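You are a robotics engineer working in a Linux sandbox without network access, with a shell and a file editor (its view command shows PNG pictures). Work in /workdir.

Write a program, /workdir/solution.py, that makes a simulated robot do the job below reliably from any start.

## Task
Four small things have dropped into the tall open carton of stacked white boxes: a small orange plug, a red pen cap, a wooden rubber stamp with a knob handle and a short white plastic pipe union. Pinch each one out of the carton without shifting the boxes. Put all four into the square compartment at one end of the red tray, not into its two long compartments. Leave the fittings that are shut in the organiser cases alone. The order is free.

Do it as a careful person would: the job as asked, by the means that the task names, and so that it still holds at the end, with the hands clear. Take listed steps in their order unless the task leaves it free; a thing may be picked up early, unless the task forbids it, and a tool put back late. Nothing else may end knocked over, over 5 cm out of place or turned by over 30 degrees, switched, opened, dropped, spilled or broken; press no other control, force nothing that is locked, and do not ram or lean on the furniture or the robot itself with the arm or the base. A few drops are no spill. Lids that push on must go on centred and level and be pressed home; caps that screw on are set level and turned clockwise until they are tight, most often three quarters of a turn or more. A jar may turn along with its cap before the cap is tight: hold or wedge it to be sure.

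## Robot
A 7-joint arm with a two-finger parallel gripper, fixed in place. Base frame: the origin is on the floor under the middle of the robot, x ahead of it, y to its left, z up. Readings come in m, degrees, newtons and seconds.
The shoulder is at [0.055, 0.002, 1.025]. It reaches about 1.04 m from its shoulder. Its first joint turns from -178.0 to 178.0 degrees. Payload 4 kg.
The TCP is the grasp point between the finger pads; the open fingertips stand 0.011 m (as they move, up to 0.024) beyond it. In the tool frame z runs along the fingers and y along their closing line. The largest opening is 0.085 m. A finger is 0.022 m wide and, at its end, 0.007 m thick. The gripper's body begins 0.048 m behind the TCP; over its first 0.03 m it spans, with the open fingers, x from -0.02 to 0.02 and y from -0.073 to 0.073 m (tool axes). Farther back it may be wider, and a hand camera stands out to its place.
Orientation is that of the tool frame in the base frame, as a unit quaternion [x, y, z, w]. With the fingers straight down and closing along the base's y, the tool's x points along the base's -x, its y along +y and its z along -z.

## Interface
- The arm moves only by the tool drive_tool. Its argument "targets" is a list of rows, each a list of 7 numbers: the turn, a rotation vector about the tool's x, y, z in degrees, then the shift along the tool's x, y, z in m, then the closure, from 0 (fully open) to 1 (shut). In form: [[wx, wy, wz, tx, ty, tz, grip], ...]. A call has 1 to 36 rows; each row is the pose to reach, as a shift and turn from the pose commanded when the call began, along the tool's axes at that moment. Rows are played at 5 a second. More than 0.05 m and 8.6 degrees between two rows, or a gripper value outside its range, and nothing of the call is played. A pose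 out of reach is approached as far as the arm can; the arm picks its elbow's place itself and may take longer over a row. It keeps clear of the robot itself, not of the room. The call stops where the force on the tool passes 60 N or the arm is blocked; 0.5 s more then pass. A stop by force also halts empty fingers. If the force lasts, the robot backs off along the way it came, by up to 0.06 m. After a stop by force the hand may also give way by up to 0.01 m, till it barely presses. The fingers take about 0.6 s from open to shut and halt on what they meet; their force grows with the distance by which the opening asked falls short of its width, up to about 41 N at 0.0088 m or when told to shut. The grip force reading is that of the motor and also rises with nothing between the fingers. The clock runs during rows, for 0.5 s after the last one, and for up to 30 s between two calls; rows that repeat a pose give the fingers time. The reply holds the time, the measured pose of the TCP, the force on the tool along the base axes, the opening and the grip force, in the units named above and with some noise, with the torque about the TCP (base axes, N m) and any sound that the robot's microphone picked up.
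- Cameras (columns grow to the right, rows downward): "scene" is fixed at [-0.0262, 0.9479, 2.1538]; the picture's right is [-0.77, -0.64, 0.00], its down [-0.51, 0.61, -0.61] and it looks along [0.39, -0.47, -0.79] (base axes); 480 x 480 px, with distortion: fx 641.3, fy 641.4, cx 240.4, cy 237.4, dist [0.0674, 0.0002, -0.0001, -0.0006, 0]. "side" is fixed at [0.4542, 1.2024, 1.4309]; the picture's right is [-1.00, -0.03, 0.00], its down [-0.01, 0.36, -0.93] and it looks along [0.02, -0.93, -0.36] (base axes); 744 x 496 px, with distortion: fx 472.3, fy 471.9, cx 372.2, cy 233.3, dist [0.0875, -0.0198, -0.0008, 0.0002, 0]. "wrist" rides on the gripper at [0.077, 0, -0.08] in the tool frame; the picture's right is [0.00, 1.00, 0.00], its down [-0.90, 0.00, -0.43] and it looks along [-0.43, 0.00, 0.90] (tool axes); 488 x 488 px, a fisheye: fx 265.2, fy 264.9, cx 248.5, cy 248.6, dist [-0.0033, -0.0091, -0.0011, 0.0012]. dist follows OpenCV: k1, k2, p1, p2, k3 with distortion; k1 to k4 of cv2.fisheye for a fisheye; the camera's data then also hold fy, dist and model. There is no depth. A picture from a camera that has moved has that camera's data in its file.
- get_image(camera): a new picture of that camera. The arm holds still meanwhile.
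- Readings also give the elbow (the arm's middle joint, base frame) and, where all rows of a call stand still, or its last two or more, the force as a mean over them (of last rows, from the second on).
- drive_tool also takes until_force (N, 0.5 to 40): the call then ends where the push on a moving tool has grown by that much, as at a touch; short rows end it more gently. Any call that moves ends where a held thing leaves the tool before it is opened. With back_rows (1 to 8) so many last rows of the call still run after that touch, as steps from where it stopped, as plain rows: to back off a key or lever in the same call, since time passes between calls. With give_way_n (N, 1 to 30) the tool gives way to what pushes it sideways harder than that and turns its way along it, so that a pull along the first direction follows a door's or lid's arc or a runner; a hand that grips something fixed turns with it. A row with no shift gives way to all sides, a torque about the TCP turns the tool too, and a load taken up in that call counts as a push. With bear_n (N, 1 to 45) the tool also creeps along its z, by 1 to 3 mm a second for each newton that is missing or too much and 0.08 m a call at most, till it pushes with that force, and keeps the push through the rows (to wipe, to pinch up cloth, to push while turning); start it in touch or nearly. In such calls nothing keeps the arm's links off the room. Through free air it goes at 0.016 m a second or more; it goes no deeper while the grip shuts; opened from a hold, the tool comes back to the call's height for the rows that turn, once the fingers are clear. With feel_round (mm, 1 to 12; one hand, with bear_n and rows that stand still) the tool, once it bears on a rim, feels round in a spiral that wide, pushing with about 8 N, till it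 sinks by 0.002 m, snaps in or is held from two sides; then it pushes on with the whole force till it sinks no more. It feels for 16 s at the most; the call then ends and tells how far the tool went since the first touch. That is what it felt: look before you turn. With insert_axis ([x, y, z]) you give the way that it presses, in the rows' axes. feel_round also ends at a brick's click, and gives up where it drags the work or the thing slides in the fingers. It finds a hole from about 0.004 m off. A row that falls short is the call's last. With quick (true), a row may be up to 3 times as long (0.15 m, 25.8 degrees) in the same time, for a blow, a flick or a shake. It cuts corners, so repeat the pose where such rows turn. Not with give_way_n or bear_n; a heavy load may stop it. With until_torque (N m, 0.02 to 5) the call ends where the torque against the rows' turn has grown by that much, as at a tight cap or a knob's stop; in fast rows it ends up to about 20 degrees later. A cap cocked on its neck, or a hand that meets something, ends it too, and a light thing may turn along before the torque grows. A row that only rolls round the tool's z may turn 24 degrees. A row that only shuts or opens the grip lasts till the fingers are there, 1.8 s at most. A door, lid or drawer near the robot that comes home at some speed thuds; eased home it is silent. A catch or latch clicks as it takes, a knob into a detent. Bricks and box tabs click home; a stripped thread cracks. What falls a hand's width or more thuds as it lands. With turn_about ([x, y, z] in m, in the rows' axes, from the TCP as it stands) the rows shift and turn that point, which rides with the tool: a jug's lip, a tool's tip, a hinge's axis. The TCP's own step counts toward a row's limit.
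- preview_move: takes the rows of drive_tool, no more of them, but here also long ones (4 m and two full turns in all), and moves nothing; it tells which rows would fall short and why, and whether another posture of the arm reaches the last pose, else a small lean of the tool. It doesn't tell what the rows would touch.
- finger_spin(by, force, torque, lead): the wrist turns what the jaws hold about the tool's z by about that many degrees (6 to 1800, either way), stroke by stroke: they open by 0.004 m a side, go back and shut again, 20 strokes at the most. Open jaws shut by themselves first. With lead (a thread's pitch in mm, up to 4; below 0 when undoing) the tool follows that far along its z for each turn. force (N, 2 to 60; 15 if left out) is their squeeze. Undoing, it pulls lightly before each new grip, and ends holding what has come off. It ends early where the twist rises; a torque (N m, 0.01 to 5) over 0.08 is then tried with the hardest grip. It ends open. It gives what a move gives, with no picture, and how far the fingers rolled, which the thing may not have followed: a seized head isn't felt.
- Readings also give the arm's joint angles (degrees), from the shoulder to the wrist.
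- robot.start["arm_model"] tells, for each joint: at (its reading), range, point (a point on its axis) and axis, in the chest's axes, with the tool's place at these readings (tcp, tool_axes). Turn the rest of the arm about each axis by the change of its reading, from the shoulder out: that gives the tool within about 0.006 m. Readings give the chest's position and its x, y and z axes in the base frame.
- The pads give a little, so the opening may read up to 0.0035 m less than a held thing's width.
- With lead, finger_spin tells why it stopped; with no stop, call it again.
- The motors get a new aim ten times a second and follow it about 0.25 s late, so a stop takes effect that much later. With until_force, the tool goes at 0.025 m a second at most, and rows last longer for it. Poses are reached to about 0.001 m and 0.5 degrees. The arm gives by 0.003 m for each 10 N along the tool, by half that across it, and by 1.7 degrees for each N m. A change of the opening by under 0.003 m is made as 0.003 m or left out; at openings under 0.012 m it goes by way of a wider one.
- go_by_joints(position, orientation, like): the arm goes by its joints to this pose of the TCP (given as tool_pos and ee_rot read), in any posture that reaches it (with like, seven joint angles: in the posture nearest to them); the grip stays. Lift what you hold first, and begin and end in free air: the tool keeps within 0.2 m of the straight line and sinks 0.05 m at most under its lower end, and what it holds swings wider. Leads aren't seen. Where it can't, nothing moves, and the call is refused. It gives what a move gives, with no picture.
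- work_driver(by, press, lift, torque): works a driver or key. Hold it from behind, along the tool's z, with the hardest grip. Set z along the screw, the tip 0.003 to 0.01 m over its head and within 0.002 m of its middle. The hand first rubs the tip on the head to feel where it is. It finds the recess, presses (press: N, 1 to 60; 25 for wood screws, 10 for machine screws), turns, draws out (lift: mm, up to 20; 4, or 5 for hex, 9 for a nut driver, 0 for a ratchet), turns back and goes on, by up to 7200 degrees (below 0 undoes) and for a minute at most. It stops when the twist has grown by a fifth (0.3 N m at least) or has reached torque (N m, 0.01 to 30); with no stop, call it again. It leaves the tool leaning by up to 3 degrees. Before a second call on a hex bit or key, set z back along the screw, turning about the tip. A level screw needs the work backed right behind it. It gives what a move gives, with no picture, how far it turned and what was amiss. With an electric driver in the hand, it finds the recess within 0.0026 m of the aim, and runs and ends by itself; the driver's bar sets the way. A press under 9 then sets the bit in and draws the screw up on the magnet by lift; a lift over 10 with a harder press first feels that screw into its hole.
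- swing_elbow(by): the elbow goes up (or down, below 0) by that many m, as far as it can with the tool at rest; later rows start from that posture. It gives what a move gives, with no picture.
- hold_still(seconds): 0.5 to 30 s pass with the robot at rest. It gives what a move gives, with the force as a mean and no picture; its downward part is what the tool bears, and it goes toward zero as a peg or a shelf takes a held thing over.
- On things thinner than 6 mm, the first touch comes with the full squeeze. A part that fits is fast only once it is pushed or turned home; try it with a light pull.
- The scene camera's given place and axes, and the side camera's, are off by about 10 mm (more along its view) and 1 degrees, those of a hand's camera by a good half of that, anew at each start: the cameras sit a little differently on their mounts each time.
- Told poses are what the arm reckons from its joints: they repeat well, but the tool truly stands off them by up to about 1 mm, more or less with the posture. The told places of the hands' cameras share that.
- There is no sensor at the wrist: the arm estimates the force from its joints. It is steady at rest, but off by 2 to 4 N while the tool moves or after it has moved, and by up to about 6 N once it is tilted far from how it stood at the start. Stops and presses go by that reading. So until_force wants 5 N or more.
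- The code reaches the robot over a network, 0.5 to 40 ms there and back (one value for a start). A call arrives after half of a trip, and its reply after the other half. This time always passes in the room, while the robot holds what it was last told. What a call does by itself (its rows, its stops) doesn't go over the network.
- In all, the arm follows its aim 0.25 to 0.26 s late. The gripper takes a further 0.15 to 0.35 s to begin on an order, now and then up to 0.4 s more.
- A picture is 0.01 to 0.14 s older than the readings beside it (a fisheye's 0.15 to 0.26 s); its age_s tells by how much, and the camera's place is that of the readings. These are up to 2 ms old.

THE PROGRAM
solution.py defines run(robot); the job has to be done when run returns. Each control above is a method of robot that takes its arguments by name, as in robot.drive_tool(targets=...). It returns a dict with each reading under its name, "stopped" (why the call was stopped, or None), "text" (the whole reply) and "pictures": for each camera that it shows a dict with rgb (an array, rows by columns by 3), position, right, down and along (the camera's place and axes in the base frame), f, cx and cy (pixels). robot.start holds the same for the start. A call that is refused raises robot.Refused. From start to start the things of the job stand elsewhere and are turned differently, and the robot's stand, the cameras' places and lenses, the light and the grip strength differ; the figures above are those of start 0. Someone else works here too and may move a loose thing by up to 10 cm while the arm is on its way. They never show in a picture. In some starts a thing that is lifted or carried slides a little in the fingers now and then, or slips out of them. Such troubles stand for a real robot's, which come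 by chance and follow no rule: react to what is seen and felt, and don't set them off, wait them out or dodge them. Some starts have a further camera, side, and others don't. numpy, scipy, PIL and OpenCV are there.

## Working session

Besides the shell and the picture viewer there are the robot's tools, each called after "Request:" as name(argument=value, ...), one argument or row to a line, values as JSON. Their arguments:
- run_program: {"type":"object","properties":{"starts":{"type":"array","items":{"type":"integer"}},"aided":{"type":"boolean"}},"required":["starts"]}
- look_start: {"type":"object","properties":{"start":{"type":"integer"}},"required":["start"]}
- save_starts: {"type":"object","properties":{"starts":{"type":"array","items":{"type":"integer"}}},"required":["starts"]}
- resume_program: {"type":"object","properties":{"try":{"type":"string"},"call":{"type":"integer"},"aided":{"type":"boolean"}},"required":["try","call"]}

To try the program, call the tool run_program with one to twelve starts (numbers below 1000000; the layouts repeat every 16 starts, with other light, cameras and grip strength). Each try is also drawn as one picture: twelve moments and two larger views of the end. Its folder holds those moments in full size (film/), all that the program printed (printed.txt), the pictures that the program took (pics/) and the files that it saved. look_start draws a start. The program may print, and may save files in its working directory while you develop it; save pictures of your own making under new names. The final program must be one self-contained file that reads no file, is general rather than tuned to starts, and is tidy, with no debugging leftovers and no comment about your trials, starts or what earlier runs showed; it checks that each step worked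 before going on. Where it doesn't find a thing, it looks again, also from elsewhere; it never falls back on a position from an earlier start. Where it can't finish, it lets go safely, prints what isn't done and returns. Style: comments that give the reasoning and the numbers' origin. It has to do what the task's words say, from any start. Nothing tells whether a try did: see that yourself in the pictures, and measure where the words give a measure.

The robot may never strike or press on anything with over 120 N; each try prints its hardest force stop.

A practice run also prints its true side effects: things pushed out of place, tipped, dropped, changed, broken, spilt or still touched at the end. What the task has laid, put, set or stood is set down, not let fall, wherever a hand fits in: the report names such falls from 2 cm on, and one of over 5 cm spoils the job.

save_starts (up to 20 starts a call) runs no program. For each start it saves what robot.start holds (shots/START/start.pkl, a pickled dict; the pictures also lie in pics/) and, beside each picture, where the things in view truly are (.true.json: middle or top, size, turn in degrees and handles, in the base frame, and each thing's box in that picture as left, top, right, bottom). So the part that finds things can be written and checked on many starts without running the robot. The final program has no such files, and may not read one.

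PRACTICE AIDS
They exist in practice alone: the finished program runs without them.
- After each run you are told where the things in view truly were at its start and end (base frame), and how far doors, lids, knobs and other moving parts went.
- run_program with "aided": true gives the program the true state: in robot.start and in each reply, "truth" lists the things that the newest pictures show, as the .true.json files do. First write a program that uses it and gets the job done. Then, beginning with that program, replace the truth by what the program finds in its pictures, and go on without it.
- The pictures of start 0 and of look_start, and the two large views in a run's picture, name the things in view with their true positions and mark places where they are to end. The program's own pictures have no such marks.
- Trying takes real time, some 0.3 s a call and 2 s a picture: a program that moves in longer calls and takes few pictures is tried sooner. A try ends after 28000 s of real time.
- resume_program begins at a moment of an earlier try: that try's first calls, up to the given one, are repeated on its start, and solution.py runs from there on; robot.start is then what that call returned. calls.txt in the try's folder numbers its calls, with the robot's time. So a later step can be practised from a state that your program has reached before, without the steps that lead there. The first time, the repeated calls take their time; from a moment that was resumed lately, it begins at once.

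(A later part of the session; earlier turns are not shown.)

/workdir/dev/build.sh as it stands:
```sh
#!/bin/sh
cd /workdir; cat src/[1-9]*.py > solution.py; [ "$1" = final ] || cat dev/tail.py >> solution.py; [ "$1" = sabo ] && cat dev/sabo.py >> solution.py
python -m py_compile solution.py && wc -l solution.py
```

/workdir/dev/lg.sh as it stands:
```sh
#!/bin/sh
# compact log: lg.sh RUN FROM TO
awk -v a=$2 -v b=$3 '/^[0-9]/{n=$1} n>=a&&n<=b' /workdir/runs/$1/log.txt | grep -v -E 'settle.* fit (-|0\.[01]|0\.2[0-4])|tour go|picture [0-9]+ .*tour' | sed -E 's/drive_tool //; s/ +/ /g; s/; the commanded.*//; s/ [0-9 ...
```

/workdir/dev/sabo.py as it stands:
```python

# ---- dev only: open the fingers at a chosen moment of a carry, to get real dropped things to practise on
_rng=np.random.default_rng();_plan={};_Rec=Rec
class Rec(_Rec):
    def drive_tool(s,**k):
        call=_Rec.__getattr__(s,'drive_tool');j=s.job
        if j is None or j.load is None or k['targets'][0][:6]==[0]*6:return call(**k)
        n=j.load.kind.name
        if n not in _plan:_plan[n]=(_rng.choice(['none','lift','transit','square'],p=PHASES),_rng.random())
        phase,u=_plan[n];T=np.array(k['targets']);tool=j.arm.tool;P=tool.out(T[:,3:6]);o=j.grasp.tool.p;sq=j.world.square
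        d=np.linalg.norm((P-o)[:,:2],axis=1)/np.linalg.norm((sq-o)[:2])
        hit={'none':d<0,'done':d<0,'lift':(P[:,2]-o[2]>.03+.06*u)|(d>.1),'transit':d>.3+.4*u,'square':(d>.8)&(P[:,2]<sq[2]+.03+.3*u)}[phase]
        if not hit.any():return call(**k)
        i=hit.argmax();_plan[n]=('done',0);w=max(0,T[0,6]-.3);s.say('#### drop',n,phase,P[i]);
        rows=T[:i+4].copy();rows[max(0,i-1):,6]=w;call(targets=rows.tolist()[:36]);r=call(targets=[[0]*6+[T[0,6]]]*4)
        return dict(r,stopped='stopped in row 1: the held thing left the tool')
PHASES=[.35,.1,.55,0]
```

```bash
cd /workdir/dev; sh lg.sh 018_start38 0 22 170; awk 'length>120' ../src/*.py; sh build.sh
```

```text
 hook None
 pick orange plug lean 22 twist 0 room 9.0 w 0.023 span 0.023 away [0. 0. 0.0537]
1 survey close_in 5 t 162.3 [0.634, 0.3516, 1.1844] F [-0.9, -1.6, -0.2] w 0.0395 0.1 q [31, 35, 0, 38, 0, 82, 0] 
2 survey close_in go cross 6 t 164.1 [0.6335, 0.3523, 1.2367] F [-0.6, 0.2, 0.1] w 0.0395 0.0 q [32, 40, 1, 17, -1, 96, 0] 
3 picture 0 survey close_in
 settle orange plug 1v [0.6634 0.2901 1.1632] up 1.00 moved 1.5 fit 0.61
 find_thing orange plug 0.61
 settle pipe union 1v [0.738 0.2925 1.1927] up 1.00 moved 0.9 fit 0.60
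 hook lean 55 twist -27 room 6.1 pull [0. 0.03 0. ] away [0. 0. 0.0426] tool [0.6564 0.3006 1.1948]
4 survey close_in 5 t 169.3 [0.6335, 0.3523, 1.2367] F [-0.6, 0.2, 0.0] w 0.0 26.7 q [32, 40, 1, 17, -1, 96, 0] 
5 survey close_in go cross 13 t 172.5 [0.6563, 0.3005, 1.2377] F [0.4, -1.6, 0.0] w 0.0 26.8 q [54, 52, 30, 16, 33, 100, -26] 
6 picture 1 survey close_in
 settle pipe union 1v [0.7377 0.2935 1.1927] up 1.00 moved 0.7 fit 0.60
7 survey close_in draw_out lower 2 10 t 174.5 [0.6566, 0.3004, 1.2068] F [-0.1, -0.1, -0.6] w 0.0 26.4 q [53, 54, 29, 16, 32, 101, -27] 
8 survey close_in draw_out lower 22 5 t 178.2 [0.6559, 0.3012, 1.1958] F [0.2, -0.6, -0.5] w 0.0 26.7 q [54, 53, 29, 20, 32, 99, -29] stopped in row 16: the force on the 
9 survey close_in draw_out 4 12 t 180.6 [0.6565, 0.3309, 1.1952] F [1.6, 0.0, -0.7] w 0.0 26.6 q [55, 55, 29, 17, 32, 99, -31] 
10 survey close_in draw_out back_off 5 t 182.1 [0.6557, 0.3305, 1.2379] F [0.1, -1.0, 0.2] w 0.0 26.9 q [57, 51, 30, 20, 33, 95, -32] 
 hook None
 pick orange plug lean 22 twist 36 room 7.8 w 0.023 span 0.024 away [0. 0. 0.0496]
11 survey close_in go cross 14 t 203.7 [0.6604, 0.3129, 1.2375] F [0.2, -0.5, -0.2] w 0.0 26.7 q [24, 42, -5, 15, -2, 97, 35] 
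12 survey close_in 5 t 205.9 [0.6604, 0.3129, 1.2375] F [0.2, -0.5, -0.2] w 0.0399 0.1 q [24, 42, -5, 15, -2, 97, 35] 
13 picture 2 survey close_in
 settle orange plug 1v [0.6642 0.2964 1.1632] up 1.00 moved 1.5 fit 0.56
 find_thing orange plug 0.56
 settle pipe union 1v [0.739 0.2931 1.1927] up 1.00 moved 0.7 fit 0.58
 hook None
 pick orange plug lean 48 twist -61 room 5.9 w 0.023 span 0.024 away [0. 0. 0.0528]
14 survey close_in 5 t 231.5 [0.6604, 0.3129, 1.2375] F [0.3, -0.6, -0.3] w 0.0338 0.0 q [24, 42, -5, 15, -2, 97, 35] 
15 survey close_in go cross 20 t 236.1 [0.6533, 0.3048, 1.2377] F [-0.9, -0.9, -2.5] w 0.0338 0.0 q [52, 47, 28, 20, 26, 97, -61] 
16 picture 3 survey close_in
 settle orange plug 1v [0.6636 0.2969 1.1632] up 1.00 moved 0.7 fit 0.52
 settle pipe union 1v [0.7387 0.2941 1.1927] up 1.00 moved 0.9 fit 0.66
17 survey close_in 6 8 t 239.6 [0.6517, 0.3063, 1.1843] F [0.5, -1.0, -0.1] w 0.0338 0.0 q [54, 48, 28, 27, 26, 95, -65] 
18 picture 4 survey close_in
 settle orange plug 1v [0.6633 0.2965 1.1632] up 1.00 moved 0.5 fit 0.46
 settle pipe union 1v [0.7388 0.2935 1.1927] up 1.00 moved 0.5 fit 0.59
19 survey pinch 5 t 241.8 [0.6517, 0.3063, 1.1844] F [0.5, -1.0, -0.1] w 0.0232 32.7 q [54, 48, 28, 27, 26, 95, -65] 
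20 survey pinch 3 t 243.0 [0.652, 0.3062, 1.2366] F [-1.3, -1.2, -1.4] w 0.0228 30.7 q [53, 48, 28, 19, 26, 98, -61] 
 set_down lean 32 twist -125 room 3.7 [0.3785 0.3965 0.9238] merit -2.1 up 0.97
21 survey deliver go cross 1 t 244.3 [0.6526, 0.3063, 1.2615] F [0.1, -0.6, -0.7] w 0.0228 30.8 q [53, 47, 29, 17, 26, 98, -61] 
22 survey deliver go cross 13 t 247.4 [0.3769, 0.3946, 1.2623] F [2.6, -2.1, -0.6] w 0.0228 30.6 q [79, 28, 28, 38, 15, 108, -122] 
2322 solution.py
```

View /workdir/runs/018_start38/film.png

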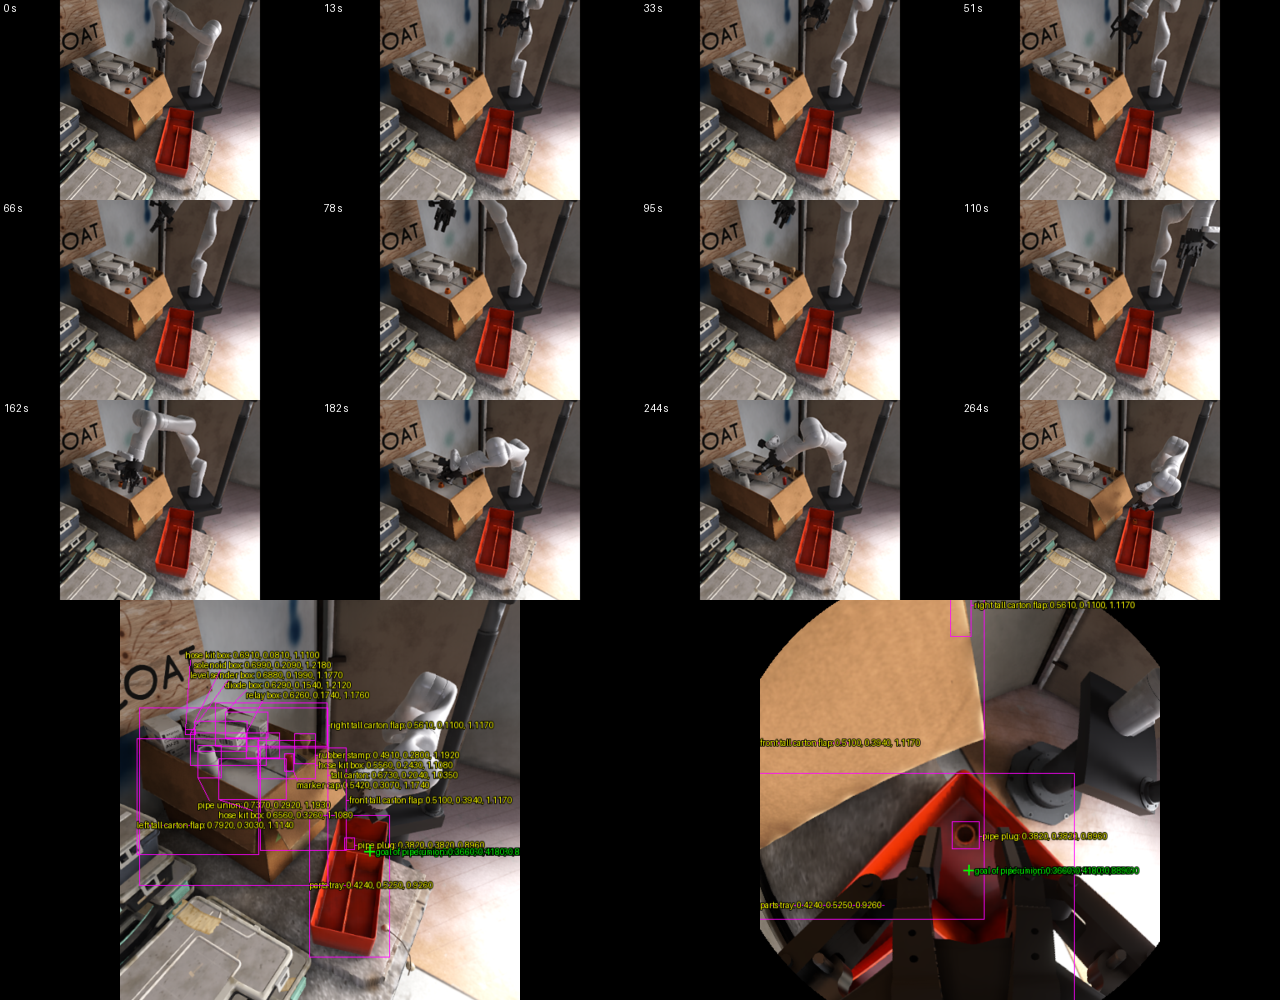

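Request:
run_program(
  starts=[49,50,51,52,53,54,55],
)

```text
start 49: the program ran to its end; ended at 302 s after 146 calls; force stops 0; side effects: none; picture: runs/019_start49/film.png
truly, at the start (base frame, m): pipe plug middle [0.672, 0.318, 1.163], turned -135.0 degrees; parts tray middle [0.453, 0.552, 0.926], turned -135.0 degrees; rubber stamp middle [0.548, 0.209, 1.192], turned -45.0 degrees; marker cap middle [0.577, 0.271, 1.174], turned -135.0 degrees; pipe union middle [0.75, 0.267, 1.193], turned 146.0 degrees; right tall carton flap middle [0.596, 0.075, 1.117], turned to 262.0 degrees (shut 0.0, open 190.0); hose kit box middle [0.591, 0.207, 1.108], turned -140.0 degrees; relay box middle [0.662, 0.138, 1.176], turned -131.0 degrees; diode box middle [0.664, 0.118, 1.212], turned -129.0 degrees; hose kit box middle [0.726, 0.046, 1.11], turned -140.0 degrees; breaker box middle [0.757, 0.017, 1.171], turned -140.0 degrees; level sender box middle [0.723, 0.164, 1.177], turned -126.0 degrees; tall carton middle [0.709, 0.168, 1.035], turned -135.0 degrees; front tall carton flap middle [0.545, 0.359, 1.117], turned to 243.5 degrees (shut 0.0, open 190.0); lamp box middle [0.774, 0.028, 1.202], turned -53.0 degrees; solenoid box middle [0.735, 0.173, 1.218], turned -122.0 degrees
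truly, at the end (base frame, m): pipe plug middle [0.356, 0.451, 0.896], turned -121.0 degrees; parts tray middle [0.453, 0.552, 0.926], turned -135.0 degrees; rubber stamp middle [0.352, 0.498, 0.925], turned 35.0 degrees; marker cap middle [0.392, 0.482, 0.907], turned -121.0 degrees; pipe union middle [0.396, 0.441, 0.926], turned 55.0 degrees; front tall carton flap middle [0.545, 0.359, 1.117], turned to 243.6 degrees (shut 0.0, open 190.0); hose kit box middle [0.591, 0.207, 1.108], turned -140.0 degrees; right taped organiser latch middle [0.688, 0.714, 0.969], turned to -0.0 degrees (shut 0.0, open 75.0)
truly, parts that move: right tall carton flap turns from 0 (shut) to 190 (open) degrees: 262 at the start, 262 to 262 on the way, 262 at the end; front tall carton flap turns from 0 (shut) to 190 (open) degrees: 243.5 at the start, 243.5 to 243.6 on the way, 243.6 at the end; left tall carton flap turns from 0 (shut) to 190 (open) degrees: 256 at the start, 256 to 256 on the way, 256 at the end; back tall carton flap turns from 0 (shut) to 190 (open) degrees: 262 at the start, 262 to 262 on the way, 262 at the end; right taped organiser latch turns from 0 (shut) to 75 (open) degrees: -0 at the start, -0 to -0 on the way, -0 at the end; right flat organiser latch turns from 0 (shut) to 75 (open) degrees: -0 at the start, -0 to -0 on the way, -0 at the end
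All four things are in the square compartment.

start 50: the program ran to its end; ended at 304 s after 146 calls; force stops 0; side effects: none; picture: runs/019_start50/film.png
truly, at the start (base frame, m): pipe plug middle [0.65, -0.15, 1.163], turned -180.0 degrees; parts tray middle [0.642, 0.165, 0.926], turned -4.0 degrees; rubber stamp middle [0.494, -0.116, 1.192], turned -173.0 degrees; marker cap middle [0.55, -0.116, 1.174], turned -180.0 degrees; pipe union middle [0.672, -0.314, 1.196], turned -50.0 degrees; front tall carton flap middle [0.59, -0.032, 1.117], turned to 243.5 degrees (shut 0.0, open 190.0); hose kit box middle [0.515, -0.172, 1.108], turned 175.0 degrees; hose kit box middle [0.644, -0.183, 1.108], turned 175.0 degrees; right tall carton flap middle [0.424, -0.269, 1.117], turned to 262.0 degrees (shut 0.0, open 190.0); relay box middle [0.516, -0.27, 1.176], turned -176.0 degrees; diode box middle [0.503, -0.286, 1.212], turned -174.0 degrees; level sender box middle [0.577, -0.296, 1.177], turned -171.0 degrees; tall carton middle [0.57, -0.282, 1.035], turned -180.0 degrees
truly, at the end (base frame, m): pipe plug middle [0.789, 0.144, 0.896], turned 165.0 degrees; parts tray middle [0.642, 0.165, 0.926], turned -4.0 degrees; rubber stamp middle [0.748, 0.189, 0.925], turned -146.0 degrees; marker cap middle [0.755, 0.158, 0.907], turned -155.0 degrees; pipe union middle [0.756, 0.12, 0.926], turned -116.0 degrees; front tall carton flap middle [0.59, -0.032, 1.117], turned to 243.6 degrees (shut 0.0, open 190.0); right taped organiser latch middle [0.941, 0.118, 0.969], turned to -0.0 degrees (shut 0.0, open 75.0); hose kit box middle [0.644, -0.183, 1.108], turned 175.0 degrees; hose barb middle [0.943, -0.008, 0.926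], turned -161.0 degrees; drain plug middle [0.934, -0.06, 0.926], turned -163.0 degrees; right flat organiser latch middle [0.92, 0.139, 0.892], turned to -0.0 degrees (shut 0.0, open 75.0); hex nut middle [0.906, -0.057, 0.87], turned -178.0 degrees; hose kit box middle [0.515, -0.172, 1.108], turned 175.0 degrees; right scuffed organiser latch middle [0.945, -0.216, 1.05], turned to -0.0 degrees (shut 0.0, open 75.0); hose barb middle [0.889, -0.129, 0.874], turned -170.0 degrees; right grey organiser latch middle [0.949, -0.228, 1.15], turned to -0.0 degrees (shut 0.0, open 75.0)
truly, parts that move: front tall carton flap turns from 0 (shut) to 190 (open) degrees: 243.5 at the start, 243.5 to 243.6 on the way, 243.6 at the end; right tall carton flap turns from 0 (shut) to 190 (open) degrees: 262 at the start, 262 to 262 on the way, 262 at the end; left tall carton flap turns from 0 (shut) to 190 (open) degrees: 256 at the start, 256 to 256 on the way, 256 at the end; back tall carton flap turns from 0 (shut) to 190 (open) degrees: 262 at the start, 262 to 262 on the way, 262 at the end; right taped organiser latch turns from 0 (shut) to 75 (open) degrees: -0 at the start, -0 to -0 on the way, -0 at the end; right grey organiser latch turns from 0 (shut) to 75 (open) degrees: -0 at the start, -0 to -0 on the way, -0 at the end; right scuffed organiser latch turns from 0 (shut) to 75 (open) degrees: -0 at the start, -0 to -0 on the way, -0 at the end; right flat organiser latch turns from 0 (shut) to 75 (open) degrees: -0 at the start, -0 to -0 on the way, -0 at the end
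All four things are in the square compartment.

start 51: the program ran to its end; ended at 302 s after 147 calls; force stops 0; side effects: none; picture: runs/019_start51/film.png
truly, at the start (base frame, m): pipe plug middle [0.672, 0.318, 1.163], turned -135.0 degrees; parts tray middle [0.453, 0.552, 0.926], turned -135.0 degrees; rubber stamp middle [0.548, 0.209, 1.192], turned -45.0 degrees; marker cap middle [0.577, 0.271, 1.174], turned -135.0 degrees; pipe union middle [0.798, 0.218, 1.196], turned -37.0 degrees; right tall carton flap middle [0.596, 0.075, 1.117], turned to 262.0 degrees (shut 0.0, open 190.0); hose kit box middle [0.591, 0.207, 1.108], turned -140.0 degrees; relay box middle [0.662, 0.138, 1.176], turned -131.0 degrees; diode box middle [0.664, 0.118, 1.212], turned -129.0 degrees; breaker box middle [0.757, 0.017, 1.171], turned -140.0 degrees; level sender box middle [0.723, 0.164, 1.177], turned -126.0 degrees; tall carton middle [0.709, 0.168, 1.035], turned -135.0 degrees; lamp box middle [0.774, 0.028, 1.202], turned -53.0 degrees; front tall carton flap middle [0.545, 0.359, 1.117], turned to 243.5 degrees (shut 0.0, open 190.0); solenoid box middle [0.735, 0.173, 1.218], turned -122.0 degrees; hose kit box middle [0.691, 0.291, 1.108], turned -140.0 degrees
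truly, at the end (base frame, m): pipe plug middle [0.382, 0.487, 0.896], turned -103.0 degrees; parts tray middle [0.453, 0.552, 0.926], turned -135.0 degrees; rubber stamp middle [0.334, 0.481, 0.925], turned 65.0 degrees; marker cap middle [0.36, 0.457, 0.907], turned -108.0 degrees; pipe union middle [0.399, 0.445, 0.926], turned -103.0 degrees; front tall carton flap middle [0.545, 0.359, 1.117], turned to 243.6 degrees (shut 0.0, open 190.0); hose kit box middle [0.591, 0.207, 1.108], turned -140.0 degrees; right taped organiser latch middle [0.688, 0.714, 0.969], turned to -0.0 degrees (shut 0.0, open 75.0)
truly, parts that move: right tall carton flap turns from 0 (shut) to 190 (open) degrees: 262 at the start, 262 to 262 on the way, 262 at the end; front tall carton flap turns from 0 (shut) to 190 (open) degrees: 243.5 at the start, 243.5 to 243.6 on the way, 243.6 at the end; left tall carton flap turns from 0 (shut) to 190 (open) degrees: 256 at the start, 256 to 256 on the way, 256 at the end; back tall carton flap turns from 0 (shut) to 190 (open) degrees: 262 at the start, 262 to 262 on the way, 262 at the end; right taped organiser latch turns from 0 (shut) to 75 (open) degrees: -0 at the start, -0 to -0 on the way, -0 at the end; right flat organiser latch turns from 0 (shut) to 75 (open) degrees: -0 at the start, -0 to -0 on the way, -0 at the end
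All four things are in the square compartment.

start 52: the program ran to its end; ended at 308 s after 147 calls; force stops 0; side effects: none; picture: runs/019_start52/film.png
truly, at the start (base frame, m): pipe plug middle [0.636, 0.424, 1.163], turned -135.0 degrees; parts tray middle [0.417, 0.658, 0.926], turned -135.0 degrees; rubber stamp middle [0.506, 0.334, 1.192], turned 59.0 degrees; marker cap middle [0.542, 0.377, 1.174], turned -135.0 degrees; pipe union middle [0.744, 0.357, 1.193], turned -125.0 degrees; right tall carton flap middle [0.561, 0.181, 1.117], turned to 262.0 degrees (shut 0.0, open 190.0); diode box middle [0.629, 0.224, 1.212], turned -129.0 degrees; relay box middle [0.626, 0.245, 1.176], turned -131.0 degrees; hose kit box middle [0.556, 0.313, 1.108], turned -140.0 degrees; hose kit box middle [0.691, 0.152, 1.11], turned -140.0 degrees; breaker box middle [0.721, 0.123, 1.171], turned -140.0 degrees; lamp box middle [0.739, 0.134, 1.202], turned -53.0 degrees; level sender box middle [0.688, 0.27, 1.177], turned -126.0 degrees; tall carton middle [0.673, 0.274, 1.035], turned -135.0 degrees; solenoid box middle [0.699, 0.279, 1.218], turned -122.0 degrees; front tall carton flap middle [0.51, 0.465, 1.117], turned to 243.5 degrees (shut 0.0, open 190.0)
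truly, at the end (base frame, m): pipe plug middle [0.351, 0.6, 0.896], turned -124.0 degrees; parts tray middle [0.417, 0.658, 0.926], turned -135.0 degrees; rubber stamp middle [0.355, 0.559, 0.925], turned 17.0 degrees; marker cap middle [0.304, 0.559, 0.907], turned 32.0 degrees; pipe union middle [0.309, 0.599, 0.926], turned -57.0 degrees; front tall carton flap middle [0.51, 0.465, 1.117], turned to 243.6 degrees (shut 0.0, open 190.0); hose kit box middle [0.556, 0.313, 1.108], turned -140.0 degrees; hose kit box middle [0.656, 0.397, 1.108], turned -140.0 degrees; relay box middle [0.626, 0.245, 1.176], turned -131.0 degrees; right tall carton flap middle [0.561, 0.181, 1.117], turned to 262.0 degrees (shut 0.0, open 190.0); level sender box middle [0.688, 0.27, 1.177], turned -126.0 degrees; diode box middle [0.629, 0.224, 1.212], turned -129.0 degrees; tall carton middle [0.673, 0.274, 1.035], turned -135.0 degrees; solenoid box middle [0.699, 0.279, 1.218], turned -122.0 degrees; right taped organiser latch middle [0.653, 0.82, 0.969], turned to -0.0 degrees (shut 0.0, open 75.0); left tall carton flap middle [0.792, 0.374, 1.114], turned to 256.1 degrees (shut 0.0, open 190.0)
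truly, parts that move: right tall carton flap turns from 0 (shut) to 190 (open) degrees: 262 at the start, 262 to 262 on the way, 262 at the end; front tall carton flap turns from 0 (shut) to 190 (open) degrees: 243.5 at the start, 243.5 to 243.6 on the way, 243.6 at the end; back tall carton flap turns from 0 (shut) to 190 (open) degrees: 262 at the start, 262 to 262 on the way, 262 at the end; left tall carton flap turns from 0 (shut) to 190 (open) degrees: 256 at the start, 256 to 256.1 on the way, 256.1 at the end; right taped organiser latch turns from 0 (shut) to 75 (open) degrees: -0 at the start, -0 to -0 on the way, -0 at the end; right flat organiser latch turns from 0 (shut) to 75 (open) degrees: -0 at the start, -0 to -0 on the way, -0 at the end
All four things are in the square compartment.

start 53: the program ran to its end; ended at 305 s after 155 calls; force stops 0; side effects: none; picture: runs/019_start53/film.png
truly, at the start (base frame, m): pipe plug middle [0.566, 0.283, 1.163], turned -45.0 degrees; parts tray middle [0.332, 0.064, 0.926], turned -45.0 degrees; rubber stamp middle [0.675, 0.159, 1.192], turned 45.0 degrees; marker cap middle [0.613, 0.188, 1.174], turned -45.0 degrees; pipe union middle [0.627, 0.389, 1.193], turned 70.0 degrees; front tall carton flap middle [0.525, 0.156, 1.117], turned to 243.5 degrees (shut 0.0, open 190.0); hose kit box middle [0.677, 0.202, 1.108], turned -50.0 degrees; hose kit box middle [0.593, 0.302, 1.108], turned -50.0 degrees; right tall carton flap middle [0.809, 0.207, 1.117], turned to 262.0 degrees (shut 0.0, open 190.0); relay box middle [0.745, 0.273, 1.176], turned -41.0 degrees
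truly, at the end (base frame, m): pipe plug middle [0.396, -0.005, 0.896], turned -99.0 degrees; parts tray middle [0.332, 0.064, 0.926], turned -45.0 degrees; rubber stamp middle [0.409, -0.054, 0.925], turned -76.0 degrees; marker cap middle [0.444, -0.037, 0.907], turned -98.0 degrees; pipe union middle [0.438, 0.009, 0.926], turned 65.0 degrees; front tall carton flap middle [0.525, 0.157, 1.117], turned to 243.6 degrees (shut 0.0, open 190.0); hose kit box middle [0.678, 0.202, 1.108], turned -50.0 degrees; hose kit box middle [0.593, 0.302, 1.108], turned -50.0 degrees; relay box middle [0.745, 0.273, 1.176], turned -41.0 degrees; right tall carton flap middle [0.809, 0.207, 1.117], turned to 262.0 degrees (shut 0.0, open 190.0); diode box middle [0.765, 0.275, 1.212], turned -39.0 degrees; level sender box middle [0.72, 0.334, 1.177], turned -36.0 degrees; tall carton middle [0.716, 0.32, 1.035], turned -45.0 degrees; solenoid box middle [0.71, 0.346, 1.218], turned -32.0 degrees; left tall carton flap middle [0.616, 0.438, 1.114], turned to 256.0 degrees (shut 0.0, open 190.0); right taped organiser latch middle [0.17, 0.299, 0.969], turned to -0.0 degrees (shut 0.0, open 75.0)
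truly, parts that move: front tall carton flap turns from 0 (shut) to 190 (open) degrees: 243.5 at the start, 243.5 to 243.6 on the way, 243.6 at the end; right tall carton flap turns from 0 (shut) to 190 (open) degrees: 262 at the start, 262 to 262 on the way, 262 at the end; right grey organiser latch turns from 0 (shut) to 75 (open) degrees: -0 at the start, -0 to -0 on the way, -0 at the end; left tall carton flap turns from 0 (shut) to 190 (open) degrees: 256 at the start, 256 to 256 on the way, 256 at the end; right scuffed organiser latch turns from 0 (shut) to 75 (open) degrees: -0 at the start, -0 to -0 on the way, -0 at the end; right taped organiser latch turns from 0 (shut) to 75 (open) degrees: -0 at the start, -0 to -0 on the way, -0 at the end; right flat organiser latch turns from 0 (shut) to 75 (open) degrees: -0 at the start, -0 to -0 on the way, -0 at the end
All four things are in the square compartment.

start 54: the program ran to its end; ended at 301 s after 147 calls; force stops 0; side effects: none; picture: runs/019_start54/film.png
truly, at the start (base frame, m): pipe plug middle [0.636, 0.354, 1.163], turned -135.0 degrees; parts tray middle [0.424, 0.525, 0.926], turned -118.0 degrees; rubber stamp middle [0.491, 0.28, 1.192], turned 116.0 degrees; marker cap middle [0.542, 0.307, 1.174], turned -135.0 degrees; pipe union middle [0.736, 0.292, 1.193], turned 8.0 degrees; right tall carton flap middle [0.561, 0.11, 1.117], turned to 262.0 degrees (shut 0.0, open 190.0); hose kit box middle [0.691, 0.081, 1.11], turned -140.0 degrees; tall carton middle [0.673, 0.204, 1.035], turned -135.0 degrees; hose kit box middle [0.556, 0.243, 1.108], turned -140.0 degrees; relay box middle [0.626, 0.174, 1.176], turned -131.0 degrees; breaker box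 middle [0.721, 0.052, 1.171], turned -140.0 degrees; diode box middle [0.629, 0.154, 1.212], turned -129.0 degrees; lamp box middle [0.739, 0.063, 1.202], turned -53.0 degrees; level sender box middle [0.688, 0.199, 1.177], turned -126.0 degrees; hose kit box middle [0.79, 0.165, 1.11], turned -140.0 degrees; solenoid box middle [0.699, 0.209, 1.218], turned -122.0 degrees
truly, at the end (base frame, m): pipe plug middle [0.362, 0.422, 0.896], turned -82.0 degrees; parts tray middle [0.424, 0.525, 0.926], turned -118.0 degrees; rubber stamp middle [0.339, 0.448, 0.925], turned 52.0 degrees; marker cap middle [0.378, 0.451, 0.907], turned -100.0 degrees; pipe union middle [0.404, 0.413, 0.926], turned -57.0 degrees; front tall carton flap middle [0.51, 0.394, 1.117], turned to 243.6 degrees (shut 0.0, open 190.0); hose kit box middle [0.656, 0.326, 1.108], turned -140.0 degrees; hose kit box middle [0.556, 0.243, 1.108], turned -140.0 degrees; relay box middle [0.626, 0.174, 1.176], turned -131.0 degrees; level sender box middle [0.688, 0.199, 1.177], turned -126.0 degrees; right taped organiser latch middle [0.653, 0.749, 0.969], turned to -0.0 degrees (shut 0.0, open 75.0); tall carton middle [0.673, 0.204, 1.035], turned -135.0 degrees; solenoid box middle [0.699, 0.209, 1.218], turned -122.0 degrees; diode box middle [0.629, 0.154, 1.212], turned -129.0 degrees; right tall carton flap middle [0.561, 0.11, 1.117], turned to 262.0 degrees (shut 0.0, open 190.0); left tall carton flap middle [0.792, 0.303, 1.114], turned to 256.0 degrees (shut 0.0, open 190.0)
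truly, parts that move: right tall carton flap turns from 0 (shut) to 190 (open) degrees: 262 at the start, 262 to 262 on the way, 262 at the end; front tall carton flap turns from 0 (shut) to 190 (open) degrees: 243.5 at the start, 243.5 to 243.6 on the way, 243.6 at the end; back tall carton flap turns from 0 (shut) to 190 (open) degrees: 262 at the start, 262 to 262 on the way, 262 at the end; left tall carton flap turns from 0 (shut) to 190 (open) degrees: 256 at the start, 256 to 256 on the way, 256 at the end; right taped organiser latch turns from 0 (shut) to 75 (open) degrees: -0 at the start, -0 to -0 on the way, -0 at the end; right flat organiser latch turns from 0 (shut) to 75 (open) degrees: -0 at the start, -0 to -0 on the way, -0 at the end
All four things are in the square compartment.

start 55: the program ran to its end; ended at 299 s after 152 calls; force stops 0; side effects: none; picture: runs/019_start55/film.png
truly, at the start (base frame, m): pipe plug middle [0.566, 0.354, 1.163], turned -45.0 degrees; parts tray middle [0.332, 0.134, 0.926], turned -45.0 degrees; rubber stamp middle [0.675, 0.23, 1.192], turned 45.0 degrees; marker cap middle [0.613, 0.259, 1.174], turned -45.0 degrees; pipe union middle [0.629, 0.46, 1.193], turned 122.0 degrees; front tall carton flap middle [0.525, 0.227, 1.117], turned to 243.5 degrees (shut 0.0, open 190.0); hose kit box middle [0.677, 0.273, 1.108], turned -50.0 degrees
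truly, at the end (base frame, m): pipe plug middle [0.391, 0.071, 0.896], turned 63.0 degrees; parts tray middle [0.332, 0.134, 0.926], turned -45.0 degrees; rubber stamp middle [0.434, 0.079, 0.925], turned 105.0 degrees; marker cap middle [0.444, 0.026, 0.907], turned -112.0 degrees; pipe union middle [0.403, 0.023, 0.926], turned -22.0 degrees; front tall carton flap middle [0.525, 0.227, 1.117], turned to 243.6 degrees (shut 0.0, open 190.0); hose kit box middle [0.677, 0.273, 1.108], turned -50.0 degrees; hose kit box middle [0.593, 0.373, 1.108], turned -50.0 degrees; right tall carton flap middle [0.809, 0.278, 1.117], turned to 262.0 degrees (shut 0.0, open 190.0); relay box middle [0.745, 0.343, 1.176], turned -41.0 degrees; diode box middle [0.766, 0.346, 1.212], turned -39.0 degrees; level sender box middle [0.72, 0.405, 1.177], turned -36.0 degrees; tall carton middle [0.716, 0.39, 1.035], turned -45.0 degrees; solenoid box middle [0.71, 0.417, 1.218], turned -32.0 degrees
truly, parts that move: front tall carton flap turns from 0 (shut) to 190 (open) degrees: 243.5 at the start, 243.5 to 243.6 on the way, 243.6 at the end; right grey organiser latch turns from 0 (shut) to 75 (open) degrees: -0 at the start, -0 to -0 on the way, -0 at the end; right taped organiser latch turns from 0 (shut) to 75 (open) degrees: -0 at the start, -0 to -0 on the way, -0 at the end; left tall carton flap turns from 0 (shut) to 190 (open) degrees: 256 at the start, 256 to 256 on the way, 256 at the end; right tall carton flap turns from 0 (shut) to 190 (open) degrees: 262 at the start, 262 to 262 on the way, 262 at the end; right scuffed organiser latch turns from 0 (shut) to 75 (open) degrees: -0 at the start, -0 to -0 on the way, -0 at the end; right flat organiser latch turns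 from 0 (shut) to 75 (open) degrees: -0 at the start, -0 to -0 on the way, -0 at the end
All four things are in the square compartment.
```

```bash
cd /workdir/dev; cp -r ../src ../src_019; cat chk.py; python chk.py 019; grep -h '##\|^real' ../runs/019*/log.txt; cat ../src/5_see.py
```

```text
from lib import *
for run in sorted(os.listdir('../runs')):
    if run[:3] not in sys.argv[1:]:continue
    D=pickle.load(open(f'../runs/{run}/log.pkl','rb'));w=world_of(D['world']);L=open(f'../runs/{run}/log.txt').read().split('\n')
    rooms=[l.split('room ')[1].split()[0] for l in L if 'set_down' in l][1::2];F=[max(abs(x) for x in eval(l.split(' F ')[1].split(' w ')[0])) for l in L if ' F [' in l]
    print(run,[w.tray.into(k.middle(f)).round(3).tolist() for k,f in w.things.items()],rooms,'maxF',max(F),L[-2],sum('go ' in l and 'drive_tool' in l and ' 10 t' in l for l in L))
019_start49 [[0.14, 0.0, -0.075], [0.093, 0.004, -0.062], [0.109, -0.034, -0.043], [0.118, 0.038, -0.044]] ['8.4', '9.0', '7.7', '8.4'] maxF 3.6 real 560 cpu 54 MB 416 0
019_start50 [[0.148, -0.008, -0.075], [0.112, 0.003, -0.062], [0.104, 0.033, -0.043], [0.117, -0.035, -0.043]] ['6.6', '9.0', '4.3', '4.3'] maxF 3.9 real 577 cpu 63 MB 446 0
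019_start51 [[0.097, -0.003, -0.075], [0.132, -0.0, -0.063], [0.134, -0.034, -0.044], [0.113, 0.037, -0.043]] ['7.5', '9.0', '8.4', '8.4'] maxF 4.0 real 568 cpu 59 MB 436 0
019_start52 [[0.086, -0.007, -0.077], [0.15, -0.009, -0.063], [0.114, 0.024, -0.044], [0.118, -0.036, -0.043]] ['7.1', '8.8', '9.0', '4.3'] maxF 3.1 real 562 cpu 55 MB 411 0
019_start53 [[0.095, -0.004, -0.074], [0.149, 0.006, -0.062], [0.138, -0.03, -0.044], [0.114, 0.035, -0.043]] ['6.3', '9.0', '5.8', '8.4'] maxF 2.9 real 597 cpu 64 MB 469 0
019_start54 [[0.122, -0.005, -0.073], [0.088, -0.006, -0.061], [0.109, -0.039, -0.044], [0.109, 0.036, -0.043]] ['8.7', '8.1', '7.4', '6.9'] maxF 2.6 real 576 cpu 59 MB 431 0
019_start55 [[0.088, -0.005, -0.073], [0.153, 0.0, -0.061], [0.111, 0.032, -0.042], [0.128, -0.03, -0.042]] ['5.7', '9.0', '7.7', '8.9'] maxF 3.7 real 575 cpu 60 MB 436 0
  ## refused go_by_joints it found no way there; nothing moved
  ## refused go_by_joints it found no way there; nothing moved
  ## refused go_by_joints it found no way there; nothing moved
## All four things are in the square compartment.
real 560 cpu 54 MB 416
  ## refused go_by_joints it found no way there; nothing moved
## All four things are in the square compartment.
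real 577 cpu 63 MB 446
  ## refused go_by_joints it found no way there; nothing moved
  ## refused go_by_joints it found no way there; nothing moved
  ## refused go_by_joints it found no way there; nothing moved
## All four things are in the square compartment.
real 568 cpu 59 MB 436
  ## refused go_by_joints it found no way there; nothing moved
  ## refused go_by_joints it found no way there; nothing moved
## All four things are in the square compartment.
real 562 cpu 55 MB 411
  ## refused go_by_joints it found no way there; nothing moved
  ## refused go_by_joints it found no way there; nothing moved
  ## refused go_by_joints it found no way there; nothing moved
## All four things are in the square compartment.
real 597 cpu 64 MB 469
  ## refused go_by_joints it found no way there; nothing moved
  ## refused go_by_joints it found no way there; nothing moved
  ## refused go_by_joints it found no way there; nothing moved
  ## refused go_by_joints it found no way there; nothing moved
## All four things are in the square compartment.
real 576 cpu 59 MB 431
  ## refused go_by_joints it found no way there; nothing moved
  ## refused go_by_joints it found no way there; nothing moved
## All four things are in the square compartment.
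real 575 cpu 60 MB 436


# --------------------------------------------------------------------------------------------------- pictures

BINS = 12       # of an edge's direction in a picture, 15 degrees each

# Ranges of hue and saturation, wide enough for the cameras' colour casts and for the tray's red glow.
RED, CARDBOARD = (-10, 16, 0.5, 1), (14, 48, 0.25, 1)
COLOURS = {PLUG: (5, 32, 0.55, 1), CAP: (-12, 12, 0.5, 1), STAMP: (14, 46, 0.3, 0.85), UNION: (-180, 180, 0, 0.55)}


def to_hsv(rgb):
    """Hue in degrees (red is 0), saturation and brightness."""
    hsv = cv2.cvtColor(cv2.GaussianBlur(rgb.astype(np.float32), (0, 0), 1.0), cv2.COLOR_RGB2HSV)
    hsv[..., 0] = (hsv[..., 0] + 180) % 360 - 180
    return hsv


def coloured(hsv, colour):
    return ((hsv[..., 0] >= colour[0]) & (hsv[..., 0] <= colour[1])
            & (hsv[..., 1] >= colour[2]) & (hsv[..., 1] <= colour[3]))


class View:
    """One picture of the hand's camera, a fisheye."""

    def __init__(self, picture, tool, opening, mount):
        self.picture, self.rgb, self.tool, self.opening = picture, picture["rgb"], tool, opening
        axes = np.column_stack([picture["right"], picture["down"], picture["along"]])
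        self.told = Frame(np.array(picture["position"], float), Rotation.from_matrix(axes).as_matrix())
        self.focal, self.centre = np.array([picture["f"], picture["fy"]]), np.array([picture["cx"], picture["cy"]])
        self.lens = np.array(picture["dist"][:4], float)
        self.hsv = to_hsv(self.rgb)[..., :2].astype(np.float16)
        self.remount(mount)

    def remount(self, mount):
        """Correct the camera's told frame, and mark the pixels that show neither the hand nor the lens's dark rim."""
        self.frame = self.told @ mount
        self.free = np.zeros(self.rgb.shape[:2], np.uint8)
        cv2.circle(self.free, self.centre.round().astype(int), int(self.focal[0]), 1, -1)
        for part in hand_parts(self.opening):
            cv2.fillConvexPoly(self.free, cv2.convexHull(self.project(self.tool.out(part)).round().astype(np.int32)), 0)
        self.free = cv2.erode(self.free, np.ones((7, 7)), borderValue=0)

    def project(self, points):
        x, y, z = np.moveaxis(self.frame.into(points), -1, 0).astype(np.float32)
        k, off_axis = self.lens.astype(np.float32), np.sqrt(x * x + y * y) + np.float32(1e-9)
        angle = np.minimum(np.arctan2(off_axis, z), 1.5)
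        square = angle * angle
        scale = angle * (1 + square * (k[0] + square * (k[1] + square * (k[2] + square * k[3])))) / off_axis
        return np.stack([x * scale, y * scale], -1) * self.focal.astype(np.float32) + self.centre.astype(np.float32)

    def own_rays(self, pixels):
        """Directions in the camera's axes."""
        bent = (np.asarray(pixels, float) - self.centre) / self.focal
        angles = np.linspace(0, 1.5, 600)
        radii = angles * np.polyval([*self.lens[::-1], 1], angles ** 2)
        angle = np.interp(np.linalg.norm(bent, axis=-1), radii, angles)
        return np.concatenate([unit(bent) * np.sin(angle)[..., None], np.cos(angle)[..., None]], -1)

    def rays(self, pixels):
        return self.own_rays(pixels) @ self.frame.R.T

    def cells(self, pixels):
        """Row and column of each pixel; those outside the picture get its border, which is never free."""
        return tuple(np.clip(pixels[..., 1 - i] + 0.5, 0, self.free.shape[i] - 1).astype(np.int32) for i in (0, 1))

    def sees(self, points, solids):
        return (self.free[self.cells(self.project(points))] > 0) & ~hidden(solids, self.frame.p, points)

    def shows(self, points, colour):
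        return coloured(self.hsv[self.cells(self.project(points))], colour)

    @cached_property
    def features(self):
        """SIFT features well away from the hand, whose place in the picture isn't known before the calibration."""
        points, descriptors = cv2.SIFT_create(1200, contrastThreshold=0.015).detectAndCompute(
            cv2.cvtColor(self.rgb, cv2.COLOR_RGB2GRAY), cv2.erode(self.free, np.ones((41, 41))))
        # OpenCV's SIFT doubles the picture first, which shifts its points by a quarter pixel.
        return self.own_rays(np.array([point.pt for point in points]).reshape(-1, 2) - 0.25), descriptors

    @cached_property
    def edges(self):
        """Thin edges to a fraction of a pixel: their places, normals and strengths (0 to 1)."""
        # Grain grows with the root of the light, so this scale treats shade and sun alike.
        image = cv2.GaussianBlur(self.rgb.astype(np.float32), (0, 0), 0.9)
        light = np.sqrt(cv2.GaussianBlur(image, (0, 0), 8) + 40)
        gx, gy = cv2.Sobel(image, -1, 1, 0) / light, cv2.Sobel(image, -1, 0, 1) / light
        xx, yy, xy = (gx * gx).sum(2), (gy * gy).sum(2), 2 * (gx * gy).sum(2)
        normal, size = bearing(np.arctan2(xy, xx - yy) / 2), np.sqrt(xx + yy + np.hypot(xx - yy, xy))
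        size /= np.percentile(size[self.free > 0], 25)
        steps = (normal * np.minimum(size * 30, 30000)[..., None]).astype(np.int16)
        on_edge = cv2.Canny(steps[..., 0], steps[..., 1], 45, 90, L2gradient=True) > 0
        places, normal, peak = np.argwhere(on_edge)[:, ::-1], normal[on_edge], size[on_edge]
        before, after = (ndimage.map_coordinates(size, (places + s * normal).T[::-1], order=1) for s in (-1, 1))
        shift = np.clip((before - after) / (2 * (before + after - 2 * peak) - 1e-9), -0.6, 0.6)
        return (places + normal * shift[:, None]).astype(np.float32), normal, np.minimum(peak / 5, 1)

    @lru_cache(maxsize=12)
    def edge_tables(self):
        """For each bin of direction and each pixel: the nearest edge within 20 degrees, and how dense such edges are.

        They take 6 MB, so they are kept for no more views than one fit uses.
        """
        places, normals, strengths = self.edges
        nearest, density = [], []
        for wanted in bearing(np.arange(BINS) * np.pi / BINS):
            alike = np.flatnonzero(np.abs(normals @ wanted) > np.cos(20 * DEG))
            index, weight = np.zeros(self.free.shape, np.int32), np.zeros(self.free.shape, np.float32)
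            index[self.cells(places[alike])], weight[self.cells(places[alike])] = alike, strengths[alike]
            labels = cv2.distanceTransformWithLabels((weight == 0).astype(np.uint8), cv2.DIST_L2, 5,
                                                     labelType=cv2.DIST_LABEL_PIXEL)[1]
            nearest.append(np.append(0, index[weight > 0])[labels].astype(np.uint16))
            density.append(cv2.GaussianBlur(weight, (0, 0), 8)[::4, ::4].copy())
        return np.array(nearest), np.array(density)

    def across(self, points, tangents):
        """The normals, in the picture, of edges that run along these tangents."""
        along = unit(self.project(points + 0.001 * tangents) - self.project(points))
        return np.stack([along[..., 1], -along[..., 0]], -1)

    def match(self, pixels, normals, scale):
        """For each expected edge: the offset of the nearest like one, its fit (0 to 1), and the fit by chance."""
        (places, _, strengths), (nearest, density) = self.edges, self.edge_tables()
        bins = np.round(np.arctan2(normals[..., 1], normals[..., 0]) * BINS / np.pi).astype(np.int32) % BINS
        rows, columns = self.cells(pixels)
        index, free = nearest[bins, rows, columns], self.free[rows, columns]
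        dx, dy = places[index, 0] - pixels[..., 0], places[index, 1] - pixels[..., 1]
        offset, aside = dx * normals[..., 0] + dy * normals[..., 1], dx * normals[..., 1] - dy * normals[..., 0]
        fit = strengths[index] * np.exp(-(offset / scale) ** 2 / 2 - (aside / (scale + 1)) ** 2 / 2)
        chance = 1 - np.exp(-np.float32(2.5 * scale) * density[bins, rows // 4, columns // 4])
        return offset, fit * free, chance * free


def calibrate(views):
    """The camera's true frame in its told one, and the points in the room that the views agree on.

    The arm's poses are good to a millimetre, so the mount is the one correction that makes the rays through
    matching features meet. Turning the hand between the views tells its shift from that of the room.
    """
    matcher, pairs = cv2.BFMatcher(), []
    for (i, first), (j, second) in itertools.combinations(enumerate(views), 2):
        apart = np.linalg.norm(first.told.p - second.told.p)
        if apart > 0.015 and min(len(first.features[0]), len(second.features[0])) > 2:
            pairs += [(i, best.queryIdx, j, best.trainIdx)
                      for best, next_best in matcher.knnMatch(first.features[1], second.features[1], k=2)
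                      if best.distance < 0.7 * next_best.distance]
    if len(pairs) < 60:
        raise Trouble("too few features to calibrate the camera")
    i, a, j, b = np.array(pairs).T
    offsets = np.cumsum([0] + [len(view.features[0]) for view in views])
    a, b, rays = a + offsets[i], b + offsets[j], np.vstack([view.features[0] for view in views])
    told, owner = stacked([view.told for view in views]), np.repeat(np.arange(len(views)), np.diff(offsets))

    def lines(x):
        cameras = told @ Frame(x[3:], turn(x[:3]))
        return cameras.p[owner], np.einsum("nij,nj->ni", cameras.R[owner], rays)

    def misses(x):
        eyes, directions = lines(x)
        first, second = (np.cross(eyes[b] - eyes[a], directions[k]) for k in (a, b))
        angles = (first * directions[b]).sum(1) / np.sqrt((first ** 2 + second ** 2).sum(1) + 1e-12)
        return angles * views[0].focal[0]

    def costs(x, pixels):
        # Misses of more than some pixels count ever less. The last six terms keep the mount near its told place
        # (1 degree, 10 mm), the more firmly the fewer views there are to fix it.
        miss = misses(x)
        return np.append(np.sign(miss) * pixels * np.sqrt(np.log1p((miss / pixels) ** 2)),
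                         40 / len(views) ** 2 * x / np.repeat([DEG, 0.01], 3))

    x = np.zeros(6)
    for pixels in (2, 0.3):
        x = least_squares(costs, x, args=(pixels,), x_scale=0.01).x

    # A point counts if one feature meets its matches in two other views there, at a usable angle.
    eyes, directions = lines(x)
    base, cosine = eyes[b] - eyes[a], (directions[a] * directions[b]).sum(1)
    depth = (base * (directions[a] - cosine[:, None] * directions[b])).sum(1) / (1 - cosine ** 2 + 1e-12)
    good = (np.abs(misses(x)) < 0.7) & (cosine < np.cos(8 * DEG)) & (depth > 0.1) & (depth < 1)
    points = (eyes[a] + depth[:, None] * directions[a])[good]
    repeated = cKDTree(points).query(points, k=3)[0][:, 2] < 0.004
    return Frame(x[3:], turn(x[:3])), points[repeated]


# ------------------------------------------------------------------------------------------ fitting the models

@dataclass(frozen=True, eq=False)
class Outline:
    """Short pieces of a model's possible edges, each with the normals of the two faces that meet there."""
    points: np.ndarray
    tangents: np.ndarray
    faces: np.ndarray
    solids: list            # which hide parts of it

    def __add__(self, other):
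        return Outline(np.vstack([self.points, other.points]), np.vstack([self.tangents, other.tangents]),
                       np.vstack([self.faces, other.faces]), self.solids + other.solids)

    def seen_from(self, eye, frame):
        """Points and tangents of the pieces that show: the silhouette, and sharp creases turned to the eye."""
        sight = unit(frame.into(eye) - self.points)
        facing = np.einsum("nkj,nj->nk", self.faces, sight) > 0
        sharp = (self.faces[:, 0] * self.faces[:, 1]).sum(1) < 0.6
        shown = np.flatnonzero(np.where(sharp, facing.any(1), facing[:, 0] != facing[:, 1])
                               & (np.abs((self.tangents * sight).sum(1)) < 0.95))
        shown = shown[~hidden(self.solids, frame.into(eye), self.points[shown])]
        return frame.out(self.points[shown]), self.tangents[shown] @ frame.R.T


def straight_edge(start, end, faces, step):
    start, end = np.array(start, float), np.array(end, float)
    count = max(1, round(np.linalg.norm(end - start) / step))
    return Outline(start + (np.arange(count)[:, None] + 0.5) / count * (end - start),
                   np.tile(unit(end - start), (count, 1)), np.tile(np.array(faces, float), (count, 1, 1)), [])


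def joined(outlines):
    return sum(outlines[1:], outlines[0])


def box_outline(solid, step):
    edges = []
    for axis, first, second in itertools.product(range(3), (-1, 1), (-1, 1)):
        along = solid.frame.R[:, axis] * solid.half[axis]
        faces = np.roll(solid.frame.R.T, -axis, 0)[1:] * [[first], [second]]
        middle = solid.frame.p + np.roll(solid.half, -axis)[1:] @ faces
        edges.append(straight_edge(middle - along, middle + along, faces, step))
    return replace(joined(edges), solids=[solid.shrunk(0.0005)])


@lru_cache(maxsize=None)
def thing_outline(kind):
    """Lines along its sides every 7.5 degrees, a ring at each bend of its profile, and its base; pieces of 3 mm."""
    profile = np.array(((0, kind.profile[0][1]),) + kind.profile + ((kind.bore, kind.height),)
                       + ((kind.bore, kind.height - 0.01),) * int(kind.bore > 0))
    if kind is UNION:
        profile = np.vstack([[[kind.bore, 0.01], [kind.bore, 0]], profile[1:]])
    normals = unit(np.diff(profile, axis=0))[:, ::-1] * [1, -1]
    parts = []

    def around(pair, angle):
        return np.append(pair[0] * bearing(angle), pair[1])

    for (low, high), normal in zip(zip(profile, profile[1:]), normals):
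        if high[1] > low[1]:
            for angle in np.arange(48) * 7.5 * DEG:
                faces = [around(normal, angle + side * 3.75 * DEG) for side in (-1, 1)]
                parts.append(straight_edge(around(low, angle), around(high, angle), faces, 0.003))
    for (radius, z), below, above in zip(profile[1:], normals, normals[1:]):
        if below[0] * above[1] > below[1] * above[0] and not (kind.base and z == kind.base[2]):
            angles = np.linspace(0, 2 * np.pi, round(2 * np.pi * radius / 0.003), endpoint=False)
            parts.append(Outline(np.array([around((radius, z), a) for a in angles]),
                                 np.array([around((1, 0), a + np.pi / 2) for a in angles]),
                                 np.array([[around(below, a), around(above, a)] for a in angles]), []))
    if kind.base:
        parts.append(box_outline(kind.solids[-1], 0.003))
    cores = [block([-min(r0, r1)] * 2 + [z0], [min(r0, r1)] * 2 + [z1], round=True).shrunk(0.0005)
             for (r0, z0), (r1, z1) in zip(kind.profile, kind.profile[1:]) if z1 > z0]
    outline = joined(parts)
    return replace(outline, solids=outline.solids + cores)


def showing(outline, frame, view, solids):
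    points, tangents = outline.seen_from(view.frame.p, frame)
    seen = view.sees(points, solids)
    return points[seen], tangents[seen]


def agreement(outline, frame, views, solids, scale=1.0):
    """The share of an outline's showing pieces that lie on edges beyond chance, and how many show."""
    total, count = 0.0, 0
    for view in views:
        points, tangents = showing(outline, frame, view, solids)
        _, fit, chance = view.match(view.project(points), view.across(points, tangents), scale)
        total, count = total + (fit - chance).sum(), count + len(points)
    return total / (count + 10), count


# What a fit may change: turns about x, y, z, then shifts along them.
ON_FLOOR, UPRIGHT, FREE = [2, 3, 4], [2, 3, 4, 5], [0, 1, 2, 3, 4, 5]


def refine(outline, frame, views, solids, freedom, scales=(3, 2, 1.4, 1)):
    """Move a model till its edges lie on those of the pictures (least squares, heeding ever nearer edges only)."""
    for scale in scales:
        pieces = [[frame.inverse.out(points), tangents @ frame.R]
                  for points, tangents in (showing(outline, frame, view, solids) for view in views)]
        for _ in range(3):
            pivot = frame.out([outline.points.mean(0)])[0]
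            # A little damping (a pixel's worth for 2 degrees or 1 mm) holds what the edges leave open.
            normal, pull = np.diag(np.repeat([1 / (2 * DEG), 1 / 0.001], 3) ** 2), np.zeros(6)
            for view, (points, tangents) in zip(views, pieces):
                points, tangents = frame.out(points), tangents @ frame.R.T
                pixels, normals = view.project(points), view.across(points, tangents)
                offset, fit, _ = view.match(pixels, normals, scale)
                sideways = unit(np.cross(points - view.frame.p, tangents))
                gain = ((view.project(points + 0.001 * sideways) - pixels) * normals).sum(1) / 0.001
                rows = gain[:, None] * np.c_[np.cross(points - pivot, sideways), sideways]
                normal, pull = normal + (rows.T * fit) @ rows, pull + (rows.T * fit) @ offset
            step = np.zeros(6)
            step[freedom] = np.linalg.solve(normal[np.ix_(freedom, freedom)], pull[freedom])
            frame = Frame(pivot + step[3:] + turn(step[:3]) @ (frame.p - pivot), turn(step[:3]) @ frame.R)
    return frame
```

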